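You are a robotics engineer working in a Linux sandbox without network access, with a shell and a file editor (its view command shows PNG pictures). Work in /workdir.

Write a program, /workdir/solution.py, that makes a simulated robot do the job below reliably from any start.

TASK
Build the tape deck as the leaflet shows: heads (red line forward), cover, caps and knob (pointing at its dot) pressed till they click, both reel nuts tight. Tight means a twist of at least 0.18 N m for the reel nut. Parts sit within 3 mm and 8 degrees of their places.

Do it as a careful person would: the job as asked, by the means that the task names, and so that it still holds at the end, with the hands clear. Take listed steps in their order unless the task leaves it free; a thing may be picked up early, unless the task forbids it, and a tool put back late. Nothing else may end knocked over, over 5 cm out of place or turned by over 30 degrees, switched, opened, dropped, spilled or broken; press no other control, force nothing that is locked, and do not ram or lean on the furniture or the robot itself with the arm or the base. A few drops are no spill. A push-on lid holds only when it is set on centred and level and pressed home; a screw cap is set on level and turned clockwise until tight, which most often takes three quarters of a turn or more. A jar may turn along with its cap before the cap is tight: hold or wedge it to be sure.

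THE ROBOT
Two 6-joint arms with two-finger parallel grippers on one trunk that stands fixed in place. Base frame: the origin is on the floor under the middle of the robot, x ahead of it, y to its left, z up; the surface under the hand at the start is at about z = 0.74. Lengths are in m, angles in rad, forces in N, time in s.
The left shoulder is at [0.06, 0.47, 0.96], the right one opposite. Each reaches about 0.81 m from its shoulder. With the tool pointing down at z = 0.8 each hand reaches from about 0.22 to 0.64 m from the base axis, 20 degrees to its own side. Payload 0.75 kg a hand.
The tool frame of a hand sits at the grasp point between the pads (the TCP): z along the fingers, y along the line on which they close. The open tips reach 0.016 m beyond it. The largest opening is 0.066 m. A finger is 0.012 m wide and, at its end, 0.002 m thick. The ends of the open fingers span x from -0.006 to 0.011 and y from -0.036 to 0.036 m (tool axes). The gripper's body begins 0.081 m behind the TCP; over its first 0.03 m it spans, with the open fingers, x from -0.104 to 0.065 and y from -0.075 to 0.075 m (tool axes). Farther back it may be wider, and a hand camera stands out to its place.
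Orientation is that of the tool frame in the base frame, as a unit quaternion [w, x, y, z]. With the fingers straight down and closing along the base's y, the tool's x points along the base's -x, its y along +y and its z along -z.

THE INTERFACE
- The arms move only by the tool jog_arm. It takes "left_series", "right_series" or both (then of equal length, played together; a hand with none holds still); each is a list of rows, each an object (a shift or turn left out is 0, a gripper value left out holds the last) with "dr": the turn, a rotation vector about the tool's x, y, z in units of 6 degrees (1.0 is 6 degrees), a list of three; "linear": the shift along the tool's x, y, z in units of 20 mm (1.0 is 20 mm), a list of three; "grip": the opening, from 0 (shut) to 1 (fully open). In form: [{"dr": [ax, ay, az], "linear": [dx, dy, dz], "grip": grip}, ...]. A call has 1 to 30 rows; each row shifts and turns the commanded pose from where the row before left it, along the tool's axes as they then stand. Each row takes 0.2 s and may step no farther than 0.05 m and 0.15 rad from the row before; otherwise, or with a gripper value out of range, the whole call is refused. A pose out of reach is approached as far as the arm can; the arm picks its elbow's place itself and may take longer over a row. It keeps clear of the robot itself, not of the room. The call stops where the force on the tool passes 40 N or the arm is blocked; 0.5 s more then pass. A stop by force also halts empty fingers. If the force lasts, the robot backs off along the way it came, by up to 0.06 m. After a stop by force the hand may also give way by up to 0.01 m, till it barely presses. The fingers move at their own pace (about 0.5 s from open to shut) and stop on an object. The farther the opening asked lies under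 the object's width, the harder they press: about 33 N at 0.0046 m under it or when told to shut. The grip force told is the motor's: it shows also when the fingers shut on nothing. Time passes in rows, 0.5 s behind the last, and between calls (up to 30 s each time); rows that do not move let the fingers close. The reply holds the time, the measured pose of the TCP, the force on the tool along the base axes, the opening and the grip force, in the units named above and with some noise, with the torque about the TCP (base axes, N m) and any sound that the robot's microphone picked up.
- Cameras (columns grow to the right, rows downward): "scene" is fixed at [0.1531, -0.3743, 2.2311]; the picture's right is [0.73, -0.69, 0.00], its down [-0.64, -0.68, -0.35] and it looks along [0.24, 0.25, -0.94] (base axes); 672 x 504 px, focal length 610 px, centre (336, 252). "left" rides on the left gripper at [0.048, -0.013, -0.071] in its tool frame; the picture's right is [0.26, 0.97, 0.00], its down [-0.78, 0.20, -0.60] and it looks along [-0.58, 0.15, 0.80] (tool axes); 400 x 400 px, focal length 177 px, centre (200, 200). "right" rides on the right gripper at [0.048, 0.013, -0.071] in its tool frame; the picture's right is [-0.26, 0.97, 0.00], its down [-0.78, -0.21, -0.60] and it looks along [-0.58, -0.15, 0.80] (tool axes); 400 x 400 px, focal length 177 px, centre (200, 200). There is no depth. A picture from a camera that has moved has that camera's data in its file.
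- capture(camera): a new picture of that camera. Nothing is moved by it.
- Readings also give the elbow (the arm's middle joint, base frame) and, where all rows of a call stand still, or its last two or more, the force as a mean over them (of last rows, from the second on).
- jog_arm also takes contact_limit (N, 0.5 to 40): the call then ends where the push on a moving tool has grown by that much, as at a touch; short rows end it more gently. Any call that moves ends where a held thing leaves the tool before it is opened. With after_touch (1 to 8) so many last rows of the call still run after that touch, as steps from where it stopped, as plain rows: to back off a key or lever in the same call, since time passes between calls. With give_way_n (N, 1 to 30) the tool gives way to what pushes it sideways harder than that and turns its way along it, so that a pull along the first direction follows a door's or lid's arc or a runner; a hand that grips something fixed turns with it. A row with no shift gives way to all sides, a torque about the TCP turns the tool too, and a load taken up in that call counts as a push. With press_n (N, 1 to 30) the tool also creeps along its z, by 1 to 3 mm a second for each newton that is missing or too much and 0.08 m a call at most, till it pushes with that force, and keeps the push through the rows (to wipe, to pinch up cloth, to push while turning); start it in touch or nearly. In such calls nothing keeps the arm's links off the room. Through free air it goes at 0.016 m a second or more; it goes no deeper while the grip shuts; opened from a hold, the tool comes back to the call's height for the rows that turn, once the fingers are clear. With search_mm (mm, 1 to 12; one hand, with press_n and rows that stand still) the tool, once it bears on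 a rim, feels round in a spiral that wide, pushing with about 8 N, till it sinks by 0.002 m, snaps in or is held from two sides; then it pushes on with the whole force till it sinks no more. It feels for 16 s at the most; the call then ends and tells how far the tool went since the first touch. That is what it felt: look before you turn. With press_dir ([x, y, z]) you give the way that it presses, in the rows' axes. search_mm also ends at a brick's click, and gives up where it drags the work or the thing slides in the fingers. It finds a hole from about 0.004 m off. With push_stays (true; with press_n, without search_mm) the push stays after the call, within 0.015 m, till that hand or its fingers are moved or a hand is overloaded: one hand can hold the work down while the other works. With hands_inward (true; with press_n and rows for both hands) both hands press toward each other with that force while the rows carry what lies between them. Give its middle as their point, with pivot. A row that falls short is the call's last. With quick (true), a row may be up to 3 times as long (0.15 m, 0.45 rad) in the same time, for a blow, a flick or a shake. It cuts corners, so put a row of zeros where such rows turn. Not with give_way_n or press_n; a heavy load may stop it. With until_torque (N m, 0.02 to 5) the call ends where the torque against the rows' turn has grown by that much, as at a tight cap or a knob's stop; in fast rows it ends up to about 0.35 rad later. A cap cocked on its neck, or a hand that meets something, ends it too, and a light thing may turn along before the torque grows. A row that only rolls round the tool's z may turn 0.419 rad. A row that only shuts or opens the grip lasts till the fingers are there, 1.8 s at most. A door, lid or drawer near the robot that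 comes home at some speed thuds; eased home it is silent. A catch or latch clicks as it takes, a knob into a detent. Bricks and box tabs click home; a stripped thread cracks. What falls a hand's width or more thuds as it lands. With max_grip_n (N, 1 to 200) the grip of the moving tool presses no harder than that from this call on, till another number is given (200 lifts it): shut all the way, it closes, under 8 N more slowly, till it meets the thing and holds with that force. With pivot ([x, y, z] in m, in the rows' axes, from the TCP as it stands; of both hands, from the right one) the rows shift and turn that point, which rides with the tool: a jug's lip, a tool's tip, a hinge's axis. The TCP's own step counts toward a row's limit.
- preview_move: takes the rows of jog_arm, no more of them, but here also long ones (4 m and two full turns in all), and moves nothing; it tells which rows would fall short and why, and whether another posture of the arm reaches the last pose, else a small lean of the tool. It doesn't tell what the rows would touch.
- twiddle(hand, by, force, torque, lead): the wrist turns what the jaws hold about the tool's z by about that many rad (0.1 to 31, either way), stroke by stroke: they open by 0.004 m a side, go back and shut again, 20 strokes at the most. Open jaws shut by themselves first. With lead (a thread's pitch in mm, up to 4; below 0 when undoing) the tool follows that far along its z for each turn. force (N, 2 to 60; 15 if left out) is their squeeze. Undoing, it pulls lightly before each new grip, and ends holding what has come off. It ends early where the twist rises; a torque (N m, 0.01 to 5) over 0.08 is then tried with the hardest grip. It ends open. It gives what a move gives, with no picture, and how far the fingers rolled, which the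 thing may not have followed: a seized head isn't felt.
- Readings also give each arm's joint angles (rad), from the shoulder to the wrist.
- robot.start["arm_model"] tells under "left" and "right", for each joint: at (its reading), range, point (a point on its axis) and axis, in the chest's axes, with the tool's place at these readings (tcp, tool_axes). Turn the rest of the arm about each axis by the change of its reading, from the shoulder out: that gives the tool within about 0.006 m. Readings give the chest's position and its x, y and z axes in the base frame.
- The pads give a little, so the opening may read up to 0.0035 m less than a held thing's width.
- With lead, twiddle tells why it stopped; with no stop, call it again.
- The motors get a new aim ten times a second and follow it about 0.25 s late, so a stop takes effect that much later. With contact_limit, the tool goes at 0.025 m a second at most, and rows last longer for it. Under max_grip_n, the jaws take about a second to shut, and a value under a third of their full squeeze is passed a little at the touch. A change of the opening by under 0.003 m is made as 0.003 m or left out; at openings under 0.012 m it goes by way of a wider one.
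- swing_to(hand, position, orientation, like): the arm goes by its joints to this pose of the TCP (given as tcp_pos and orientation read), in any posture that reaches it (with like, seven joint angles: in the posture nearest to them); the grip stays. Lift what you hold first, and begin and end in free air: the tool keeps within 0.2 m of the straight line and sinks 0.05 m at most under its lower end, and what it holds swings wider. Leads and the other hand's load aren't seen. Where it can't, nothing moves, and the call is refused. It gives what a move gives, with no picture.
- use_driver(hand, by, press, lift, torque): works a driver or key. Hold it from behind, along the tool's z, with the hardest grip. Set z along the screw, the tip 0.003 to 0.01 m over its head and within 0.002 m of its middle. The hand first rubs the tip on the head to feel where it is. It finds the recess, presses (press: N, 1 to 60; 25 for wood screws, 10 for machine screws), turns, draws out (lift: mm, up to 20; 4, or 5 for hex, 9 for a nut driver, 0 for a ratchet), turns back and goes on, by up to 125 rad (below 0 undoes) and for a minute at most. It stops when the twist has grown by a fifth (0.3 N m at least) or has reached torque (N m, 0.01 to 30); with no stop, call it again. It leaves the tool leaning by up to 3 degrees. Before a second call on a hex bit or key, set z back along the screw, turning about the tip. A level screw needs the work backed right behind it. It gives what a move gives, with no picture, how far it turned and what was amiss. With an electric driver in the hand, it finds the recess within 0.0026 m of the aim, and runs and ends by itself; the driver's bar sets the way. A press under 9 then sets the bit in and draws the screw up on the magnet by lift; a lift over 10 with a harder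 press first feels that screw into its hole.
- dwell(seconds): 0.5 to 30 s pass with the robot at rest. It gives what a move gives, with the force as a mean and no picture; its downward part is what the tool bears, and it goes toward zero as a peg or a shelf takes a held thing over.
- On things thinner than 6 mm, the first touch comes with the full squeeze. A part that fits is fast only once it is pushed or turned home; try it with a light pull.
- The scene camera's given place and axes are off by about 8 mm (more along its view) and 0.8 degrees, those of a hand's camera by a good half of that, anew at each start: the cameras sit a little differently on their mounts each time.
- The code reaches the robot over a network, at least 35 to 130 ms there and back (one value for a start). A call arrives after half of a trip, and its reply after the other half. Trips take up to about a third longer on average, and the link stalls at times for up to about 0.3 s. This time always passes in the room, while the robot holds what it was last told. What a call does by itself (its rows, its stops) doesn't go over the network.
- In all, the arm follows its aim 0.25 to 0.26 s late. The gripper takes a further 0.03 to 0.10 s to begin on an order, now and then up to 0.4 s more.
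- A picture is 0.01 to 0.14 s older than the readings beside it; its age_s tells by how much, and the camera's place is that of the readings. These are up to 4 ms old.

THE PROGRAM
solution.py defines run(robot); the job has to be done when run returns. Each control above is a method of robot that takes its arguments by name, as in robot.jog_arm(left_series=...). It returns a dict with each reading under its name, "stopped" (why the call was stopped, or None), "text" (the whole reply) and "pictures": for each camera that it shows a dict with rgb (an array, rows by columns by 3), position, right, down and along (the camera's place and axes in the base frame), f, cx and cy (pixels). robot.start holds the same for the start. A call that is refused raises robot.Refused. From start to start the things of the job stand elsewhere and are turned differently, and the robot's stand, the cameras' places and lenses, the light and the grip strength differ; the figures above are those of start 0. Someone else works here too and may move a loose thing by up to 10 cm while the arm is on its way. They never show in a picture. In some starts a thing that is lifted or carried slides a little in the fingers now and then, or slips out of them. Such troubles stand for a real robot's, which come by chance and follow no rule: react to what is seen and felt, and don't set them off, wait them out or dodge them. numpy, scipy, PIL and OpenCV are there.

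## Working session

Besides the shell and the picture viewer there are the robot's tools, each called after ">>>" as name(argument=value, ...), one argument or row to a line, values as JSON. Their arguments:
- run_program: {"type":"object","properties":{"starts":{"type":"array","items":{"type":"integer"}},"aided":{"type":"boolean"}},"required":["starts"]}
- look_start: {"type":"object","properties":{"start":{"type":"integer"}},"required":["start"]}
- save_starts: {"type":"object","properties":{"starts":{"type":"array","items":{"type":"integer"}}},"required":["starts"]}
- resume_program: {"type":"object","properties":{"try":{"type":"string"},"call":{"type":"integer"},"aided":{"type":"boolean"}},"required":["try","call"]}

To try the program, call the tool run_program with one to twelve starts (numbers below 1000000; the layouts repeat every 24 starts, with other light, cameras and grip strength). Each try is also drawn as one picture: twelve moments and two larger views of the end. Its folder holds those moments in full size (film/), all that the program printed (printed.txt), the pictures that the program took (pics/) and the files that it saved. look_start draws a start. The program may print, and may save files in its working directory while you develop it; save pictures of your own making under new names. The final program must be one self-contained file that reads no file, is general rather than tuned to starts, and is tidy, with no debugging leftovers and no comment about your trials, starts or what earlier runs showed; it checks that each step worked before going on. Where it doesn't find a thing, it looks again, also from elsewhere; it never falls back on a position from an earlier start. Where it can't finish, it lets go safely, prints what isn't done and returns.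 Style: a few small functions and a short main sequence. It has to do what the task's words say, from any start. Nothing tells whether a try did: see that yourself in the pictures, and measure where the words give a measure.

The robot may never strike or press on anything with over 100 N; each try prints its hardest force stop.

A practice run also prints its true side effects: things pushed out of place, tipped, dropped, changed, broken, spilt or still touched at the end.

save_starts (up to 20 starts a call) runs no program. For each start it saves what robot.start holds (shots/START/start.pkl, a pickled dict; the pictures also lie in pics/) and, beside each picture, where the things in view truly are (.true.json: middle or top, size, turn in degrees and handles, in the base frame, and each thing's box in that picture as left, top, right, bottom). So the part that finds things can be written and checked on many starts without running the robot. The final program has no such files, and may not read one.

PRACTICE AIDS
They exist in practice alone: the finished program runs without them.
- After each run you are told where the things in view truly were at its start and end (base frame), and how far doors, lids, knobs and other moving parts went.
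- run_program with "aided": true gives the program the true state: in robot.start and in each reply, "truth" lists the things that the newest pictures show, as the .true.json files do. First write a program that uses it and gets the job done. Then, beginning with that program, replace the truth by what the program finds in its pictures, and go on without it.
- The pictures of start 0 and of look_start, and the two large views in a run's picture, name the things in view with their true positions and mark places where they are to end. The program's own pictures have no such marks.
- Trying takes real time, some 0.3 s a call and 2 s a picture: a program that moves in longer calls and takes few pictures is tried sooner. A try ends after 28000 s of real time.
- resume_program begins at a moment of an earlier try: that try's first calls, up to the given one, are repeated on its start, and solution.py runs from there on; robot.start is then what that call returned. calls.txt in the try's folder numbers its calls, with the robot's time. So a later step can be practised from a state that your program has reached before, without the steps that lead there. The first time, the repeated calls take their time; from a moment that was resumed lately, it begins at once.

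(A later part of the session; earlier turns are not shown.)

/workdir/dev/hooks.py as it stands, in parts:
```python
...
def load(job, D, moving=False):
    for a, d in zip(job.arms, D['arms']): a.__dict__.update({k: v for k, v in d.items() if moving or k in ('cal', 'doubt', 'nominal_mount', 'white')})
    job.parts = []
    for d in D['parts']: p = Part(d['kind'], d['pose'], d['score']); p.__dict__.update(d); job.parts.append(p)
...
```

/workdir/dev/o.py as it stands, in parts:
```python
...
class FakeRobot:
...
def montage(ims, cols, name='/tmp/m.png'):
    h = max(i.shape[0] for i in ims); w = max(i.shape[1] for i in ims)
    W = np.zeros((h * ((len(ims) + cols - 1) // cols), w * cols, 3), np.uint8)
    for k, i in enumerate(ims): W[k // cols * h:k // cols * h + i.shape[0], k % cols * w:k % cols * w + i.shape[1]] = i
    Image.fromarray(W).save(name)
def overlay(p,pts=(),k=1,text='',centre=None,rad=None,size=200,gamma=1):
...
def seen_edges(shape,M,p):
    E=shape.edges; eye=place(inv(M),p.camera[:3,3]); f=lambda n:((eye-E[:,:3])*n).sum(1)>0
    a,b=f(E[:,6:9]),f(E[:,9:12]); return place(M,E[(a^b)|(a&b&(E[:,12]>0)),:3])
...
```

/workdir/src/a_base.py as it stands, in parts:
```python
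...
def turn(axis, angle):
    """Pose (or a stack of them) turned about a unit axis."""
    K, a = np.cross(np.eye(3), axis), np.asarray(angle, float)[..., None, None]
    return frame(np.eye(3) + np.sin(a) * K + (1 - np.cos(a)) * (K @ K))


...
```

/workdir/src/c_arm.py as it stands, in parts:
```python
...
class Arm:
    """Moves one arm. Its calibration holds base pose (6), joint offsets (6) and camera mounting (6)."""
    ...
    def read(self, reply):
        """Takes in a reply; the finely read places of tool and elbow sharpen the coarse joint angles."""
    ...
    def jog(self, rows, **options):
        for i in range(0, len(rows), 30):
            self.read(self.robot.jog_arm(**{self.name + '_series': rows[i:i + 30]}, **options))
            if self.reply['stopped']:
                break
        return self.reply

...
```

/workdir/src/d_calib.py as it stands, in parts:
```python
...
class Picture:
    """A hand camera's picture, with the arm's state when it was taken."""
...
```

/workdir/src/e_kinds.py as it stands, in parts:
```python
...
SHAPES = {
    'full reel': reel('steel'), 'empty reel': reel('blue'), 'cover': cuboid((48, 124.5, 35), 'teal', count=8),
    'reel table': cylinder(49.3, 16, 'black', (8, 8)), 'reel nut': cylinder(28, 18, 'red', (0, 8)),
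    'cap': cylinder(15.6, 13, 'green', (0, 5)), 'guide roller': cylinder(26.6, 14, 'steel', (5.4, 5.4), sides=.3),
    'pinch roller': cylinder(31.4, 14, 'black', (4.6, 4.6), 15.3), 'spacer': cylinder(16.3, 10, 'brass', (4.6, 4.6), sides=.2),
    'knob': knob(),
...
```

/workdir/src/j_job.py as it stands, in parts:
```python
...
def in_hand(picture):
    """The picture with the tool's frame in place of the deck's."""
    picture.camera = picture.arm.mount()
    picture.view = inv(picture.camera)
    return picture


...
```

View /workdir/runs/017_start24/film.png

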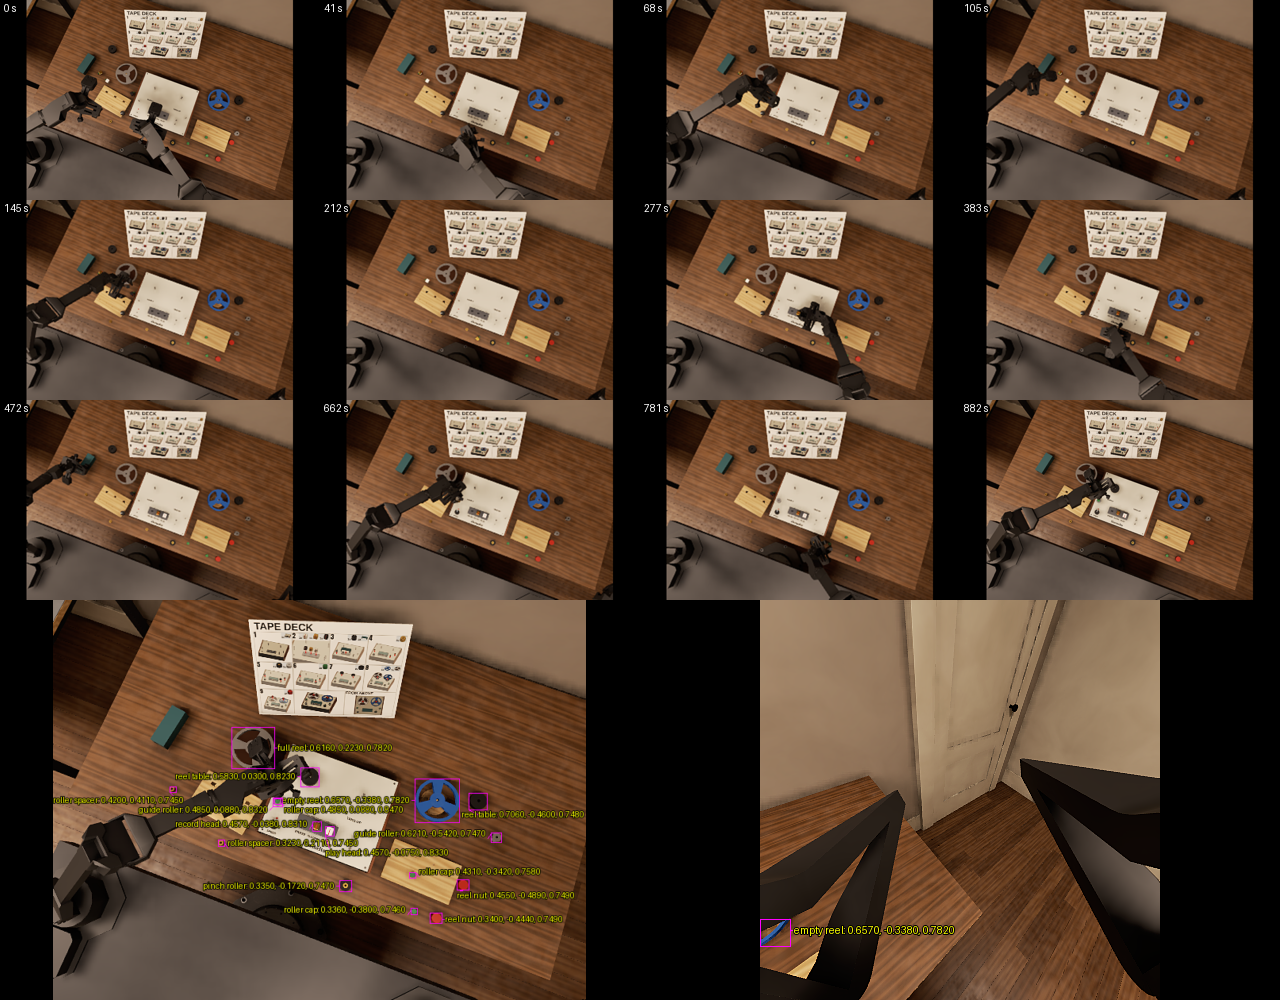

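```bash
cd /workdir && grep -h press runs/017_start24/jog.txt | sed 's/ q \[[^]]*\]//' | cut -c1-520 | head -8; echo; grep -hi "sound\|click\|heard" runs/017_start*/jog.txt | sed 's/ q \[[^]]*\]//' | cut -c1-300 | head; echo; grep -v "^.\{11\}\(at grasp\|hover\)" runs/017_start30/dev.txt | cut -c1-150
```

```text
162 277.0 r press 2 {'press_n': 20, 'search_mm': 4} stopped in row 2 (right hand): it sank and bears again, or is held from two sides; the commanded pose is now the measured one tip [-67.81  15.44  16.99] w 20.7 F [-2.4, -1.8, 4.0] T [0.0, -0.03, -0.04] G 33.0 | right joints allow a turn about the tool's z of: [1.396, -4.538] / the right tool went since the first touch: [0.0005, -0.0006, -0.0077] / heard: snap / stopped in row 2 (right hand): it sank and bears again, or is held from two sides; the commanded pose is
164 279.6 r press 10 {'press_n': 20}  tip [-67.31  16.7   16.49] w 20.7 F [-12.7, -14.3, 19.4] T [-0.57, 0.07, -0.36] G 32.7 | right joints allow a turn about the tool's z of: [1.396, -4.538]
249 434.1 r press 2 {'press_n': 20, 'search_mm': 4} stopped in row 2 (right hand): it sank and bears again, or is held from two sides; the commanded pose is now the measured one tip [-67.61 -19.27  15.13] w 20.7 F [-2.5, -2.7, 2.0] T [-0.02, 0.12, 0.0] G 33.8 | right joints allow a turn about the tool's z of: [1.92, -4.189] / the right tool went since the first touch: [0.0, -0.0007, -0.0065] / stopped in row 2 (right hand): it sank and bears again, or is held from two sides; the commanded pose is now the measured o
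251 436.7 r press 10 {'press_n': 20}  tip [-67.28 -19.28  15.05] w 20.7 F [-10.9, -8.5, 17.0] T [-2.45, 0.37, -0.56] G 33.0 | right joints allow a turn about the tool's z of: [1.92, -4.189]
314 552.1 l press 2 {'press_n': 20, 'search_mm': 4} stopped in row 2 (left hand): it sank and bears again, or is held from two sides; the commanded pose is now the measured one tip [-101.04  124.79    2.93] w 23.8 F [-1.3, 0.7, 2.6] T [0.03, 0.02, -0.16] G 33.1 | left joints allow a turn about the tool's z of: [0.524, -5.411] / the left tool went since the first touch: [-0.0006, 0.0007, -0.0016] / heard: snap / stopped in row 2 (left hand): it sank and bears again, or is held from two sides; the commanded pose is n
316 554.8 l press 10 {'press_n': 20}  tip [-100.15  124.13    2.4 ] w 23.8 F [-10.1, 10.2, 20.2] T [0.34, 0.16, -0.16] G 33.1 | left joints allow a turn about the tool's z of: [0.524, -5.411]
364 661.6 l press 2 {'press_n': 4, 'search_mm': 4} stopped in row 2 (left hand): it sank and bears again, or is held from two sides; the commanded pose is now the measured one tip [-39.06 138.99   7.8 ] w 14.6 F [1.0, -1.1, 0.3] T [0.03, -0.02, -0.01] G 33.1 | left joints allow a turn about the tool's z of: [4.538, -1.396] / the left tool went since the first touch: [-0.0009, 0.0022, -0.029] / stopped in row 2 (left hand): it sank and bears again, or is held from two sides; the commanded pose is now the measured on
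366 664.3 l press 10 {'press_n': 4}  tip [-38.96 138.8    4.96] w 14.6 F [-3.2, 2.2, 3.3] T [0.14, 0.09, -0.01] G 33.3 | left joints allow a turn about the tool's z of: [4.538, -1.396]

162 277.0 r press 2 {'press_n': 20, 'search_mm': 4} stopped in row 2 (right hand): it sank and bears again, or is held from two sides; the commanded pose is now the measured one tip [-67.81  15.44  16.99] w 20.7 F [-2.4, -1.8, 4.0] T [0.0, -0.03, -0.04] G 33.0 | right joints allow a turn about the t
314 552.1 l press 2 {'press_n': 20, 'search_mm': 4} stopped in row 2 (left hand): it sank and bears again, or is held from two sides; the commanded pose is now the measured one tip [-101.04  124.79    2.93] w 23.8 F [-1.3, 0.7, 2.6] T [0.03, 0.02, -0.16] G 33.1 | left joints allow a turn about the t
440 799.9 r press 2 {'press_n': 20, 'search_mm': 4} stopped in row 2 (right hand): it sank and bears again, or is held from two sides; the commanded pose is now the measured one tip [-37.17 139.72  29.12] w 15.0 F [0.2, 0.1, -1.1] T [0.09, -0.12, 0.04] G 32.9 | right joints allow a turn about the to
145 258.0 r press 2 {'press_n': 20, 'search_mm': 4} stopped in row 2 (right hand): it sank and bears again, or is held from two sides; the commanded pose is now the measured one tip [-67.91  51.47  23.78] w 20.9 F [0.2, 1.1, 2.9] T [0.17, -0.13, 0.01] G 33.4 | right joints allow a turn about the too
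223 397.3 r press 2 {'press_n': 20, 'search_mm': 4} stopped in row 2 (right hand): it sank and bears again, or is held from two sides; the commanded pose is now the measured one tip [-67.78  11.85  13.42] w 20.9 F [-0.5, 0.7, 3.3] T [-0.05, 0.0, 0.01] G 32.5 | right joints allow a turn about the too
344 596.6 l press 10 {'press_n': 20}  tip [-102.71  124.12    2.38] w 24.8 F [-7.0, 15.0, 22.3] T [0.32, 0.23, -0.04] G 32.9 | left joints allow a turn about the tool's z of: [4.712, -1.222] / heard: snap
417 723.8 r press 2 {'press_n': 20, 'search_mm': 4} stopped in row 2 (right hand): it sank and bears again, or is held from two sides; the commanded pose is now the measured one tip [-41.23 137.89  25.66] w 14.4 F [0.0, -0.6, 1.0] T [0.05, -0.02, 0.0] G 32.8 | right joints allow a turn about the too

  78   118 ==== STEP 0 erase head
  90   146 inspected erase head [ 24.94 225.28 -64.5 ] up [ 0. -1.  0.] score 1.14
  90   146 move left tool z [ 0.34  0.   -0.94] x [0.94 0.   0.34] cost 5.2
 101   168 gripped 20.9 of 22.000000000000004 miss in tool [-1.02 -0.95  2.17 -0.79 -4.74  1.87]
 103   169 in hand score 0.72 was 0.46 shift [ 0.02 -0.22  2.09] turn [-0.  -4.3  0. ]
 103   169 next False [ 29.4 150.   10. ] up [ 0. -1.  0.] tool z [-0.   -0.34 -0.94] cost 4.8
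 108   183 brought True [-0.29  0.37  2.94]
 110   184 set down [-0.34  0.52  0.41]
 125   212 inspected erase head [ 28.82 150.19   8.32] up [-0.26 -0.96 -0.03] score 1.37
 125   212 move right tool z [ 0.17  0.67 -0.72] x [-0.21  0.74  0.64] cost 4.3
 137   229 gripped 20.9 of 22.000000000000004 miss in tool [-0.3   0.49 -0.24 -2.41  2.65  9.19]
 139   230 in hand score 1.23 was 0.42 shift [ 3.37 -0.6  -0.15] turn [ 0.   10.33 -0.  ]
 139   230 next True [-68.  49.  20.] up [0. 0. 1.] tool z [ 0.    0.77 -0.64] cost 1.5
 143   240 brought True [-0.03  0.68 11.83]
 145   258 searched False [0.08 4.87 1.57] stopped in row 2 (right hand): it sank and bears again, or is held from two sides; the commanded pose is no
 147   261 pressed False [0.6  7.5  0.73] None
 153   269 ==== STEP 1 record head
 166   296 inspected record head [ 83.03 413.2  -64.5 ] up [ 0. -1.  0.] score 1.29
 166   296 move left tool z [ 0.64 -0.03 -0.77] x [ 0.76 -0.04  0.64] cost 5.9
 175   316 gripped 20.9 of 22.000000000000004 miss in tool [-0.04 -0.44  1.14 -2.31  0.34 -1.19]
 177   317 in hand score 1.16 was 0.74 shift [ 2.31  0.14 -2.81] turn [ 0.    3.98 -0.  ]
 177   317 next False [29.4  0.  19.5] up [0. 0. 1.] tool z [ 0.26 -0.72 -0.64] cost 5.2
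 185   333 brought True [0.39 0.26 5.34]
 187   334 set down [2.4  0.83 1.73]
 203   364 inspected record head [31.85  1.27 18.  ] up [0. 0. 1.] score 1.07
 203   364 move right tool z [-0.06  0.16 -0.98] x [-0.33  0.93  0.17] cost 0.2
 211   375 gripped 20.9 of 22.000000000000004 miss in tool [-0.84  0.64  0.19  0.86  1.74  8.31]
 213   376 in hand score 0.78 was 0.63 shift [-1.73 -0.32  4.14] turn [ 0.    0.02 -0.  ]
 213   376 next True [-68.  12.  20.] up [0. 0. 1.] tool z [-0.   -0.17 -0.98] cost 0.1
 221   392 brought True [ 0.58  0.3  11.15]
 223   397 searched False [0.25 0.33 0.64] stopped in row 2 (right hand): it sank and bears again, or is held from two sides; the commanded pose is no
 225   400 pressed False [0.52 0.28 0.43] None
 231   406 ==== STEP 2 play head
 244   431 inspected play head [  3.68 349.83 -64.5 ] up [ 0. -1.  0.] score 1.56
 244   431 move left tool z [-0.34  0.04 -0.94] x [-0.93  0.1   0.34] cost 5.5
 252   444 gripped 20.9 of 22.000000000000004 miss in tool [ 2.22  0.53  1.96 -3.18 15.53  0.62]
 254   446 in hand score 1.21 was 1.20 shift [ 1.42 -0.5  -2.06] turn [-0.   -2.34  0.  ]
 254   446 next False [-190.6    0.   -63. ] up [ 0. -1.  0.] tool z [ 0.22 -0.26 -0.94] cost 6.0
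 264   460 brought False [-0.33 -0.37 20.56]
 266   461 set down [-0.33 -0.37 20.56]
 282   494 inspected play head [-192.37   -0.93  -64.5 ] up [0. 1. 0.] score 1.40
 282   494 move left tool z [ 0.42 -0.49 -0.77] x [ 0.5  -0.58  0.64] cost 2.7
 297   516 gripped 0.0 of 22.000000000000004 miss in tool [ 49.79 -16.01 -50.8   26.68  12.01 -20.67]
 298   518 TROUBLE Trouble('the play head is not in the fingers') 
 299   519 ==== STEP 3 cover
 305   531 inspected cover [ 24.1  510.76 -57.  ] up [0. 0. 1.] score 1.25
 305   531 move left tool z [ 0.64  0.08 -0.77] x [0.76 0.1  0.64] cost 1.1
 316   551 gripped 40.300000000000004 of 48.00000000000003 miss in tool [ 1.22 -0.11  1.24 -4.93  1.76  8.4 ]
 317   553 TROUBLE Trouble('the cover is not in the fingers') 
 318   554 ==== STEP 4 knob
 325   563 inspected knob [-106.47  222.08  -54.  ] up [0. 0. 1.] score 1.34
 325   563 move left tool z [-0.13 -0.01 -0.99] x [-0.99 -0.07  0.13] cost 0.2
 334   580 gripped 24.8 of 25.0 miss in tool [-0.21  1.71  1.3  -9.3   3.11 -1.92]
 336   582 in hand score 1.00 was 0.92 shift [ 0.38 -0.22 -1.22] turn [-0.   -1.58  0.  ]
 336   582 next True [-103.   124.5   10. ] up [0. 0. 1.] tool z [-0.09 -0.09 -0.99] cost 0.1
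 340   589 brought True [-0.36 -0.05 12.45]
 342   594 searched False [0.72 0.96 1.07] stopped in row 2 (left hand): it sank and bears again, or is held from two sides; the commanded pose is now
 344   597 pressed False [ 0.86  0.27 -0.41] None
 350   603 ==== STEP 5 spacer
 360   622 TROUBLE Trouble('the right arm does not get where it should') 
 360   622 ==== STEP 8 guide roller
 366   635 inspected guide roller [-132.38 -482.92  -67.5 ] up [0. 0. 1.] score 1.25
 366   635 move right tool z [-0.04  0.12 -0.99] x [-0.33  0.93  0.13] cost 0.2
 375   648 gripped 24.8 of 26.6 miss in tool [ 0.34 -0.06  0.95  0.74  1.62  5.21]
 377   649 in hand score 0.66 was 0.46 shift [-2.24 -0.03  3.93] turn [0.   1.28 0.  ]
 377   649 next True [-40. 138.  17.] up [0. 0. 1.] tool z [ 0.11 -0.07 -0.99] cost 0.1
 383   664 brought True [-0.38  0.55 26.62]
 385   670 searched False [ 0.11 -0.46 -8.82] stopped in row 2 (right hand): it sank and bears again, or is held from two sides; the commanded pose is
 387   673 pressed False [ 0.3  -0.36 -8.85] None
 393   681 ==== STEP 11 cap
 399   690 inspected cap [ -75.41 -221.54  -56.  ] up [0. 0. 1.] score 1.23
 399   690 move right tool z [ 0.07  0.11 -0.99] x [0.51 0.85 0.13] cost 0.2
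 407   701 gripped 14.4 of 15.6 miss in tool [-0.12  0.37  0.61  4.63  1.19 11.52]
 409   702 in hand score 0.70 was 0.39 shift [ 1.75  0.18 -0.09] turn [  0.   -10.41   0.  ]
 409   702 next True [-40. 138.  32.] up [0. 0. 1.] tool z [ 0.12 -0.04 -0.99] cost 0.6
 415   717 brought True [-0.17  0.46 10.74]
 417   724 searched False [-1.82  0.06  0.28] stopped in row 2 (right hand): it sank and bears again, or is held from two sides; the commanded pose is
 419   726 pressed False [-1.    0.19 -0.18] None
 425   734 ==== STEP 14 reel table
 433   748 inspected reel table [161.84 413.   -66.5 ] up [0. 0. 1.] score 1.18
 433   748 move left tool z [ 0.07 -0.6  -0.79] x [ 0.1  -0.79  0.61] cost 1.3
 447   768 gripped 45.0 of 49.3 miss in tool [ 1.62 -3.29 -1.52 12.53  5.28  4.2 ]
 449   770 in hand score 0.92 was 0.88 shift [-0.17 -0.02 -0.14] turn [0.   1.22 0.  ]
 449   770 next True [58. 80.  8.] up [0. 0. 1.] tool z [ 0.21 -0.57 -0.79] cost 0.5
 455   780 brought True [ 0.42  0.43 40.73]
 457   788 searched False [ 0.76 -1.14  0.78] stopped in row 2 (left hand): it sank and bears again, or is held from two sides; the commanded pose is 
 459   790 pressed False [ 0.95 -1.09  0.82] None
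```

```bash
cd /workdir && python3 - <<'E'
import re,glob
for d in ('runs/017_start24','runs/017_start30'):
  for l in open(d+'/jog.txt'):
    a,b=l.rstrip().split('|',1); b=re.sub(r'(left|right) joints allow a turn[^/]*','',b).strip(' /')
    if b and ' press ' not in a: print(d[-2:],re.sub(r' F \[.*','',a)[:150],'|',b[:200])
E
```

```text
24 136 221.9 r follow 23   q [  967   355  1964  1476    10 -1715] tip [-159.9    16.79   54.3 ] w 66.0 | right hand out of reach, approached as far as the arm can: row 12 (row 12: the arm can't take that pose from this posture; short by 0.001 m and 0.052 rad)
24 242 416.1 r follow 24   q [ 795  376 1445 1892  -33  257] tip [  5.06  44.13 273.23] w 20.7 | right hand out of reach, approached as far as the arm can: row 15 (row 15: the arm can't take that pose from this posture; short by 0.004 m and 0.087 rad)
30 257 454.8 l follow 4   q [-1351  1086   771   219  1005  2602] tip [-187.47   -2.3   -50.66] w 20.9 | left hand out of reach, approached as far as the arm can: row 3 (row 3: the arm would meet the robot's body; short by 0.014 m and 0.017 rad)
30 258 455.6 l settle 5   q [-1351  1086   771   216   996  2602] tip [-187.55   -4.19  -50.04] w 20.9 | left hand out of reach, approached as far as the arm can: row 1 (row 1: the arm would meet the robot's body; short by 0.004 m and 0.017 rad)
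30 259 456.4 l settle 5   q [-1351  1086   771   216   996  2602] tip [-187.55   -4.19  -50.04] w 20.9 | left hand out of reach, approached as far as the arm can: row 1 (row 1: the arm would meet the robot's body; short by 0.012 m and 0.017 rad)
30 260 457.2 l settle 5   q [-1351  1086   771   216   995  2602] tip [-187.56   -4.3   -50.01] w 20.9 | left hand out of reach, approached as far as the arm can: row 1 (row 1: the arm would meet the robot's body; short by 0.011 m and 0.017 rad)
30 261 458.0 l settle 5   q [-1351  1086   772   216   994  2602] tip [-187.54   -4.38  -50.05] w 20.9 | left hand out of reach, approached as far as the arm can: row 1 (row 1: the arm would meet the robot's body; short by 0.01 m and 0.017 rad)
30 262 458.8 l settle 5   q [-1351  1086   772   216   994  2602] tip [-187.54   -4.38  -50.05] w 20.9 | left hand out of reach, approached as far as the arm can: row 1 (row 1: the arm would meet the robot's body; short by 0.011 m and 0.017 rad)
30 263 459.6 l settle 5   q [-1351  1086   772   216   994  2602] tip [-187.54   -4.38  -50.05] w 20.9 | left hand out of reach, approached as far as the arm can: row 1 (row 1: the arm would meet the robot's body; short by 0.011 m and 0.017 rad)
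30 264 460.4 l settle 5   q [-1351  1086   772   216   994  2602] tip [-187.54   -4.38  -50.05] w 20.9 | left hand out of reach, approached as far as the arm can: row 1 (row 1: the arm would meet the robot's body; short by 0.011 m and 0.017 rad)
30 266 461.3 l follow 6   q [-1351  1086   772   216   994  2602] tip [-187.54   -4.38  -50.05] w 20.9 | left hand out of reach, approached as far as the arm can: row 1 (row 1: the arm would meet the robot's body; short by 0.007 m and 0.0 rad)
30 285 506.5 l follow 28   q [-1388   801  1294   745   554  2079] tip [-174.19    7.3     2.93] w 65.9 | left hand out of reach, approached as far as the arm can: row 27 (row 27: the arm would meet the robot's body; short by 0.025 m and 0.035 rad)
30 288 508.4 l follow 4   q [-1388   801  1293   747   552  2080] tip [-174.32    6.55    3.28] w 31.7 | left hand out of reach, approached as far as the arm can: row 1 (row 1: the arm would meet the robot's body; short by 0.019 m and 0.017 rad)
30 289 509.2 l settle 6   q [-1388   801  1292   747   552  2080] tip [-174.33    6.48    3.3 ] w 31.7 | left hand out of reach, approached as far as the arm can: row 1 (row 1: the arm would meet the robot's body; short by 0.024 m and 0.017 rad)
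30 290 510.0 l settle 6   q [-1388   802  1292   747   552  2080] tip [-174.34    6.41    3.33] w 31.7 | left hand out of reach, approached as far as the arm can: row 1 (row 1: the arm would meet the robot's body; short by 0.024 m and 0.017 rad)
30 291 510.8 l settle 6   q [-1389   802  1292   747   552  2080] tip [-174.34    6.32    3.36] w 31.7 | left hand out of reach, approached as far as the arm can: row 1 (row 1: the arm would meet the robot's body; short by 0.026 m and 0.017 rad)
30 292 511.6 l settle 6   q [-1389   802  1292   747   552  2080] tip [-174.34    6.24    3.46] w 31.7 | left hand out of reach, approached as far as the arm can: row 1 (row 1: the arm would meet the robot's body; short by 0.024 m and 0.017 rad)
30 293 512.4 l settle 6   q [-1389   802  1292   747   552  2080] tip [-174.34    6.24    3.46] w 31.7 | left hand out of reach, approached as far as the arm can: row 1 (row 1: the arm would meet the robot's body; short by 0.024 m and 0.017 rad)
30 294 513.2 l settle 6   q [-1388   802  1291   747   552  2080] tip [-174.24    6.15    3.48] w 31.7 | left hand out of reach, approached as far as the arm can: row 1 (row 1: the arm would meet the robot's body; short by 0.024 m and 0.017 rad)
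30 295 514.0 l settle 6   q [-1388   802  1291   747   552  2080] tip [-174.26    6.08    3.51] w 31.7 | left hand out of reach, approached as far as the arm can: row 1 (row 1: the arm would meet the robot's body; short by 0.026 m and 0.017 rad)
30 296 515.0 l follow 16   q [-1389   802  1290   747   552  2080] tip [-174.24    6.04    3.53] w 31.7 | left hand out of reach, approached as far as the arm can: row 1 (row 1: the arm would meet the robot's body; short by 0.005 m and 0.0 rad)
30 320 556.9 l follow 9   q [-668  255 2237 1839    6  535] tip [-10.23 344.58  12.56] w 65.9 | left hand out of reach, approached as far as the arm can: row 5 (row 5: the arm can't take that pose from this posture; short by 0.019 m and 0.052 rad)
30 357 619.1 r follow 12   q [ 1312   479  1822  -404   546 -2114] tip [-190.87  130.19  -12.77] w 65.9 | right hand out of reach, approached as far as the arm can: row 10 (row 10: the arm would meet the robot's body; short by 0.01 m and 0.122 rad)
30 358 619.9 r follow 3   q [ 1312   479  1822  -404   545 -2114] tip [-190.87  130.47  -12.77] w 65.9 | right hand out of reach, approached as far as the arm can: row 1 (row 1: the arm would meet the robot's body; short by 0.01 m and 0.122 rad)
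30 359 620.7 r follow 3   q [ 1312   479  1822  -404   545 -2114] tip [-190.86  130.49  -12.7 ] w 65.9 | right hand out of reach, approached as far as the arm can: row 1 (row 1: the arm would meet the robot's body; short by 0.009 m and 0.122 rad)
30 360 621.5 r follow 3   q [ 1312   479  1822  -404   545 -2114] tip [-190.86  130.57  -12.68] w 65.9 | right hand out of reach, approached as far as the arm can: row 1 (row 1: the arm would meet the robot's body; short by 0.009 m and 0.122 rad)
```

```bash
cd /workdir && cat >> dev/o.py <<'E'

def runfolder(run,start): return glob.glob(f'/workdir/runs/{run:03d}_start{start}*')[0]
def metas(run,start):
    f=open(runfolder(run,start)+'/meta.pkl','rb'); o=[]
    while True:
        try: o.append(pickle.load(f))
        except Exception: return o
class Run:
    def __init__(s,run,start):
        s.dir=runfolder(run,start); s.meta=metas(run,start); s.pics={m['n']:m for m in s.meta if m.get('pic')}; s.robot=FakeRobot(start); s.arms={k:Arm(s.robot,k) for k in('left','right')}
    def pic(s,n):
        m=s.pics[n]; a=copy.copy(s.arms[m['arm']]); a.cal,a.nominal_mount,a.q,a.width,a.white=m['cal'],m['mount'],m['q'],m['width'],m['white']
        P=Picture(a,dict(rgb=np.array(Image.open(f"{s.dir}/pics/{n:03d}_{m['arm']}.png").convert('RGB')),f=m['f'],cx=200,cy=200)); P.n=n; P.by=m['by']; P.truth=m['truth']; return P
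    def by(s,word): return [n for n,m in s.pics.items() if word in m['by']]
E
cat > /tmp/a.py <<'E'
exec(open('/workdir/dev/o.py').read())
ims=[]
for s in (24,30):
    R=Run(17,s)
    for m in R.meta:
        if 'inside' in m:
            p=in_hand(R.pic(m['n'])); sh=SHAPES[m['kind']]
            ims.append(overlay(p,[seen_edges(sh,m['inside'],p),seen_edges(sh,m['seen'],p)],text='%d %d %s'%(s,m['n'],m['kind']),centre=m['inside'][:3,3],rad=sh.size.max()*.6+.01,size=240,gamma=.7))
montage(ims,5)
E
python3 /tmp/a.py
```

```text
Traceback (most recent call last):
  File "/tmp/a.py", line 7, in <module>
    p=in_hand(R.pic(m['n'])); sh=SHAPES[m['kind']]
              ~~~~~^^^^^^^^
  File "<string>", line 75, in pic
FileNotFoundError: [Errno 2] No such file or directory: '/workdir/runs/017_start24/pics/120_left.png'
```

View /tmp/m.png

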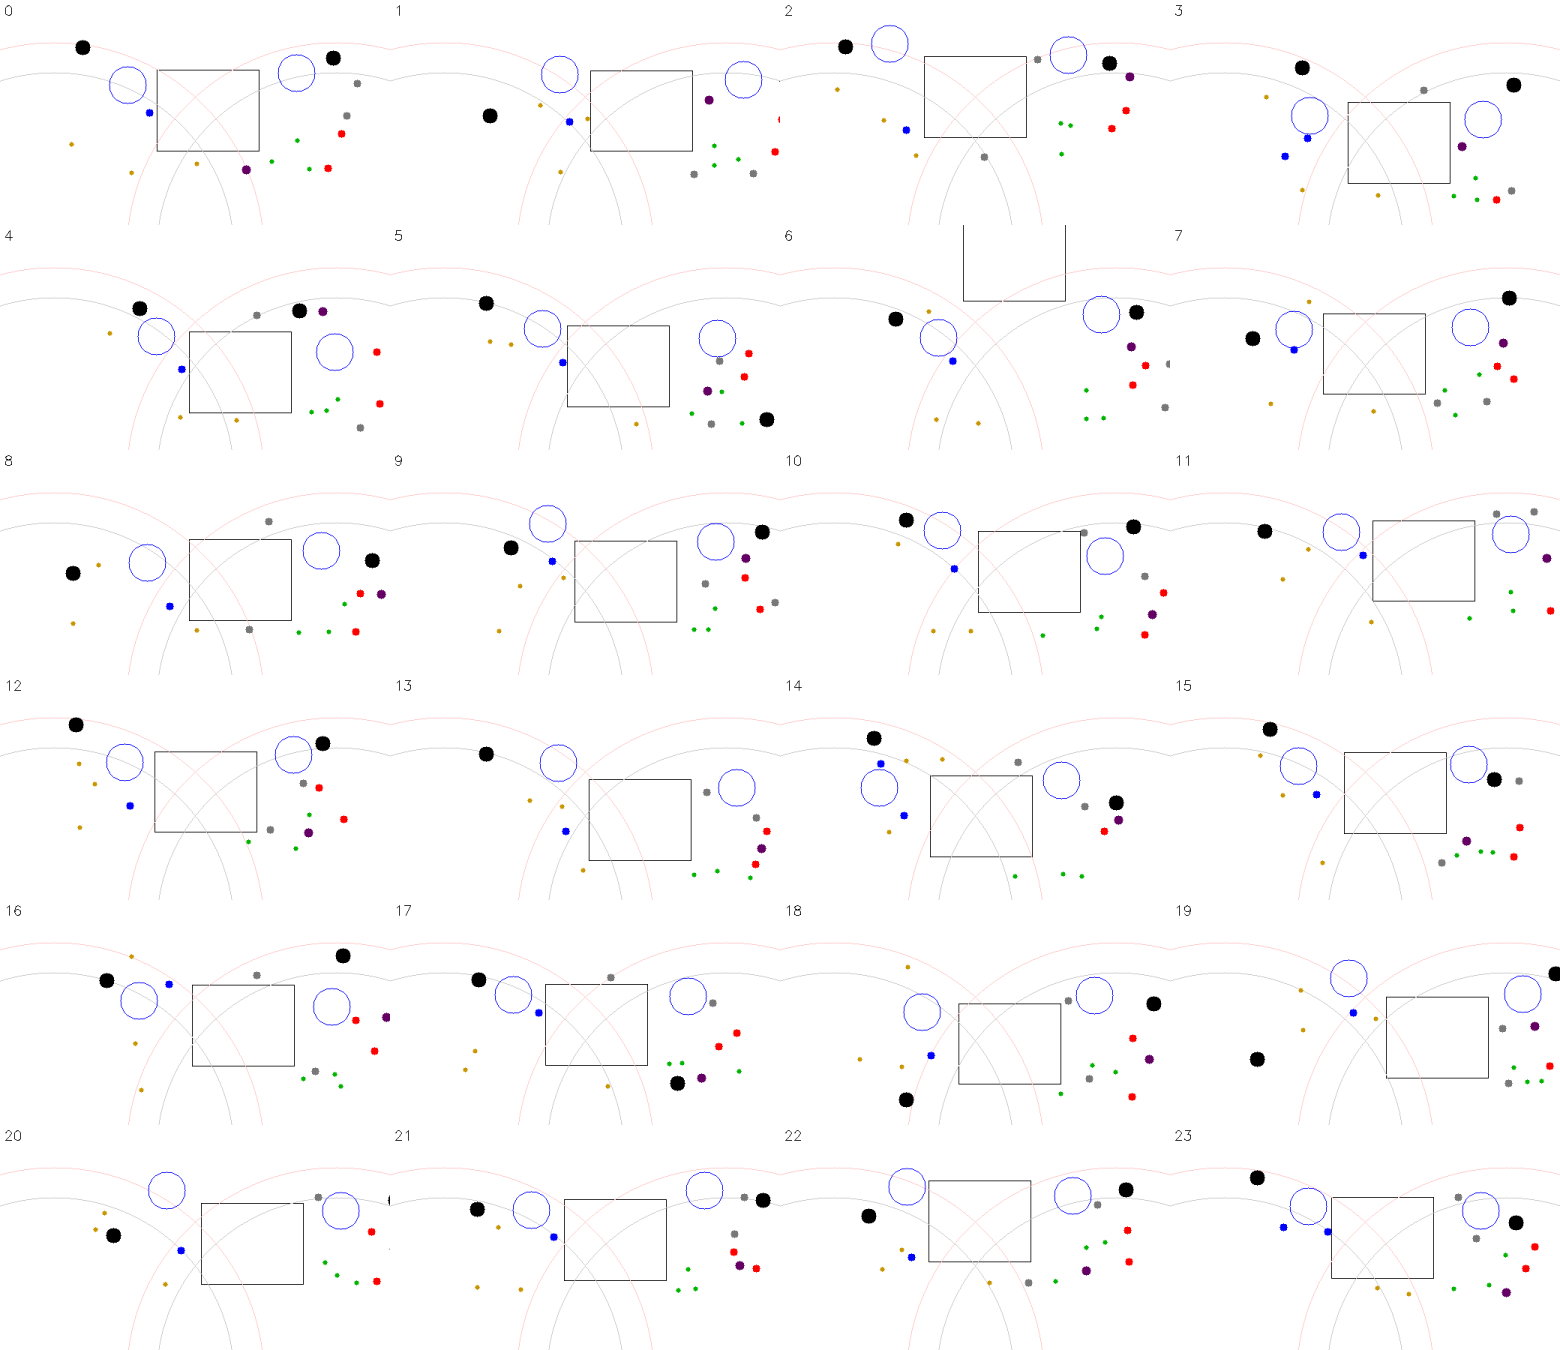

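```bash
cd /workdir && ls runs/017_start24/pics | grep png | tr '\n' ' ' | cut -c1-900; ls runs/017_start24/pics | wc -l; grep -c capture runs/017_start24/calls.txt;  grep capture runs/017_start24/calls.txt | head -8
```

```text
000_left.png 000_right.png 000_scene.png 004_right.png 006_right.png 009_right.png 011_right.png 013_right.png 017_right.png 020_right.png 022_right.png 026_right.png 030_right.png 033_right.png 037_right.png 040_right.png 044_right.png 047_right.png 051_left.png 054_left.png 056_left.png 058_left.png 061_left.png 068_left.png 070_left.png 072_left.png 076_left.png 080_left.png 083_left.png 087_left.png 090_left.png 094_left.png 097_left.png 101_left.png 105_left.png 108_left.png 111_left.png 115_left.png 119_left.png 122_left.png 126_left.png 129_left.png 144_left.png 151_left.png 160_right.png 165_right.png 169_right.png 173_right.png 176_right.png 185_right.png 190_right.png 193_right.png 195_right.png 200_right.png 206_left.png 209_left.png 213_left.png 216_left.png 219_left.png 233_left.png 242_left.png 251_right.png 254_right.png 259_right.png 262_right.png 266_right.png 278_right.
228
111
3 5.7 s capture
5 9.6 s capture
7 12.4 s capture
9 14.8 s capture
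11 17.0 s capture
14 27.1 s capture
16 29.0 s capture
18 32.3 s capture
```

```bash
cd /workdir && python3 - <<'E'
s=open('dev/o.py').read()
s=s.replace("s.robot=FakeRobot(start);","s.files=dict(zip(s.pics,sorted(glob.glob(s.dir+'/pics/*.png'),key=lambda f:int(os.path.basename(f).split('_')[0]))[-len(s.pics):])); s.robot=FakeRobot(start);")
s=s.replace("""Image.open(f"{s.dir}/pics/{n:03d}_{m['arm']}.png")""","Image.open(s.files[n])")
open('dev/o.py','w').write(s)
E
python3 /tmp/a.py
```

```text
(no output)
```

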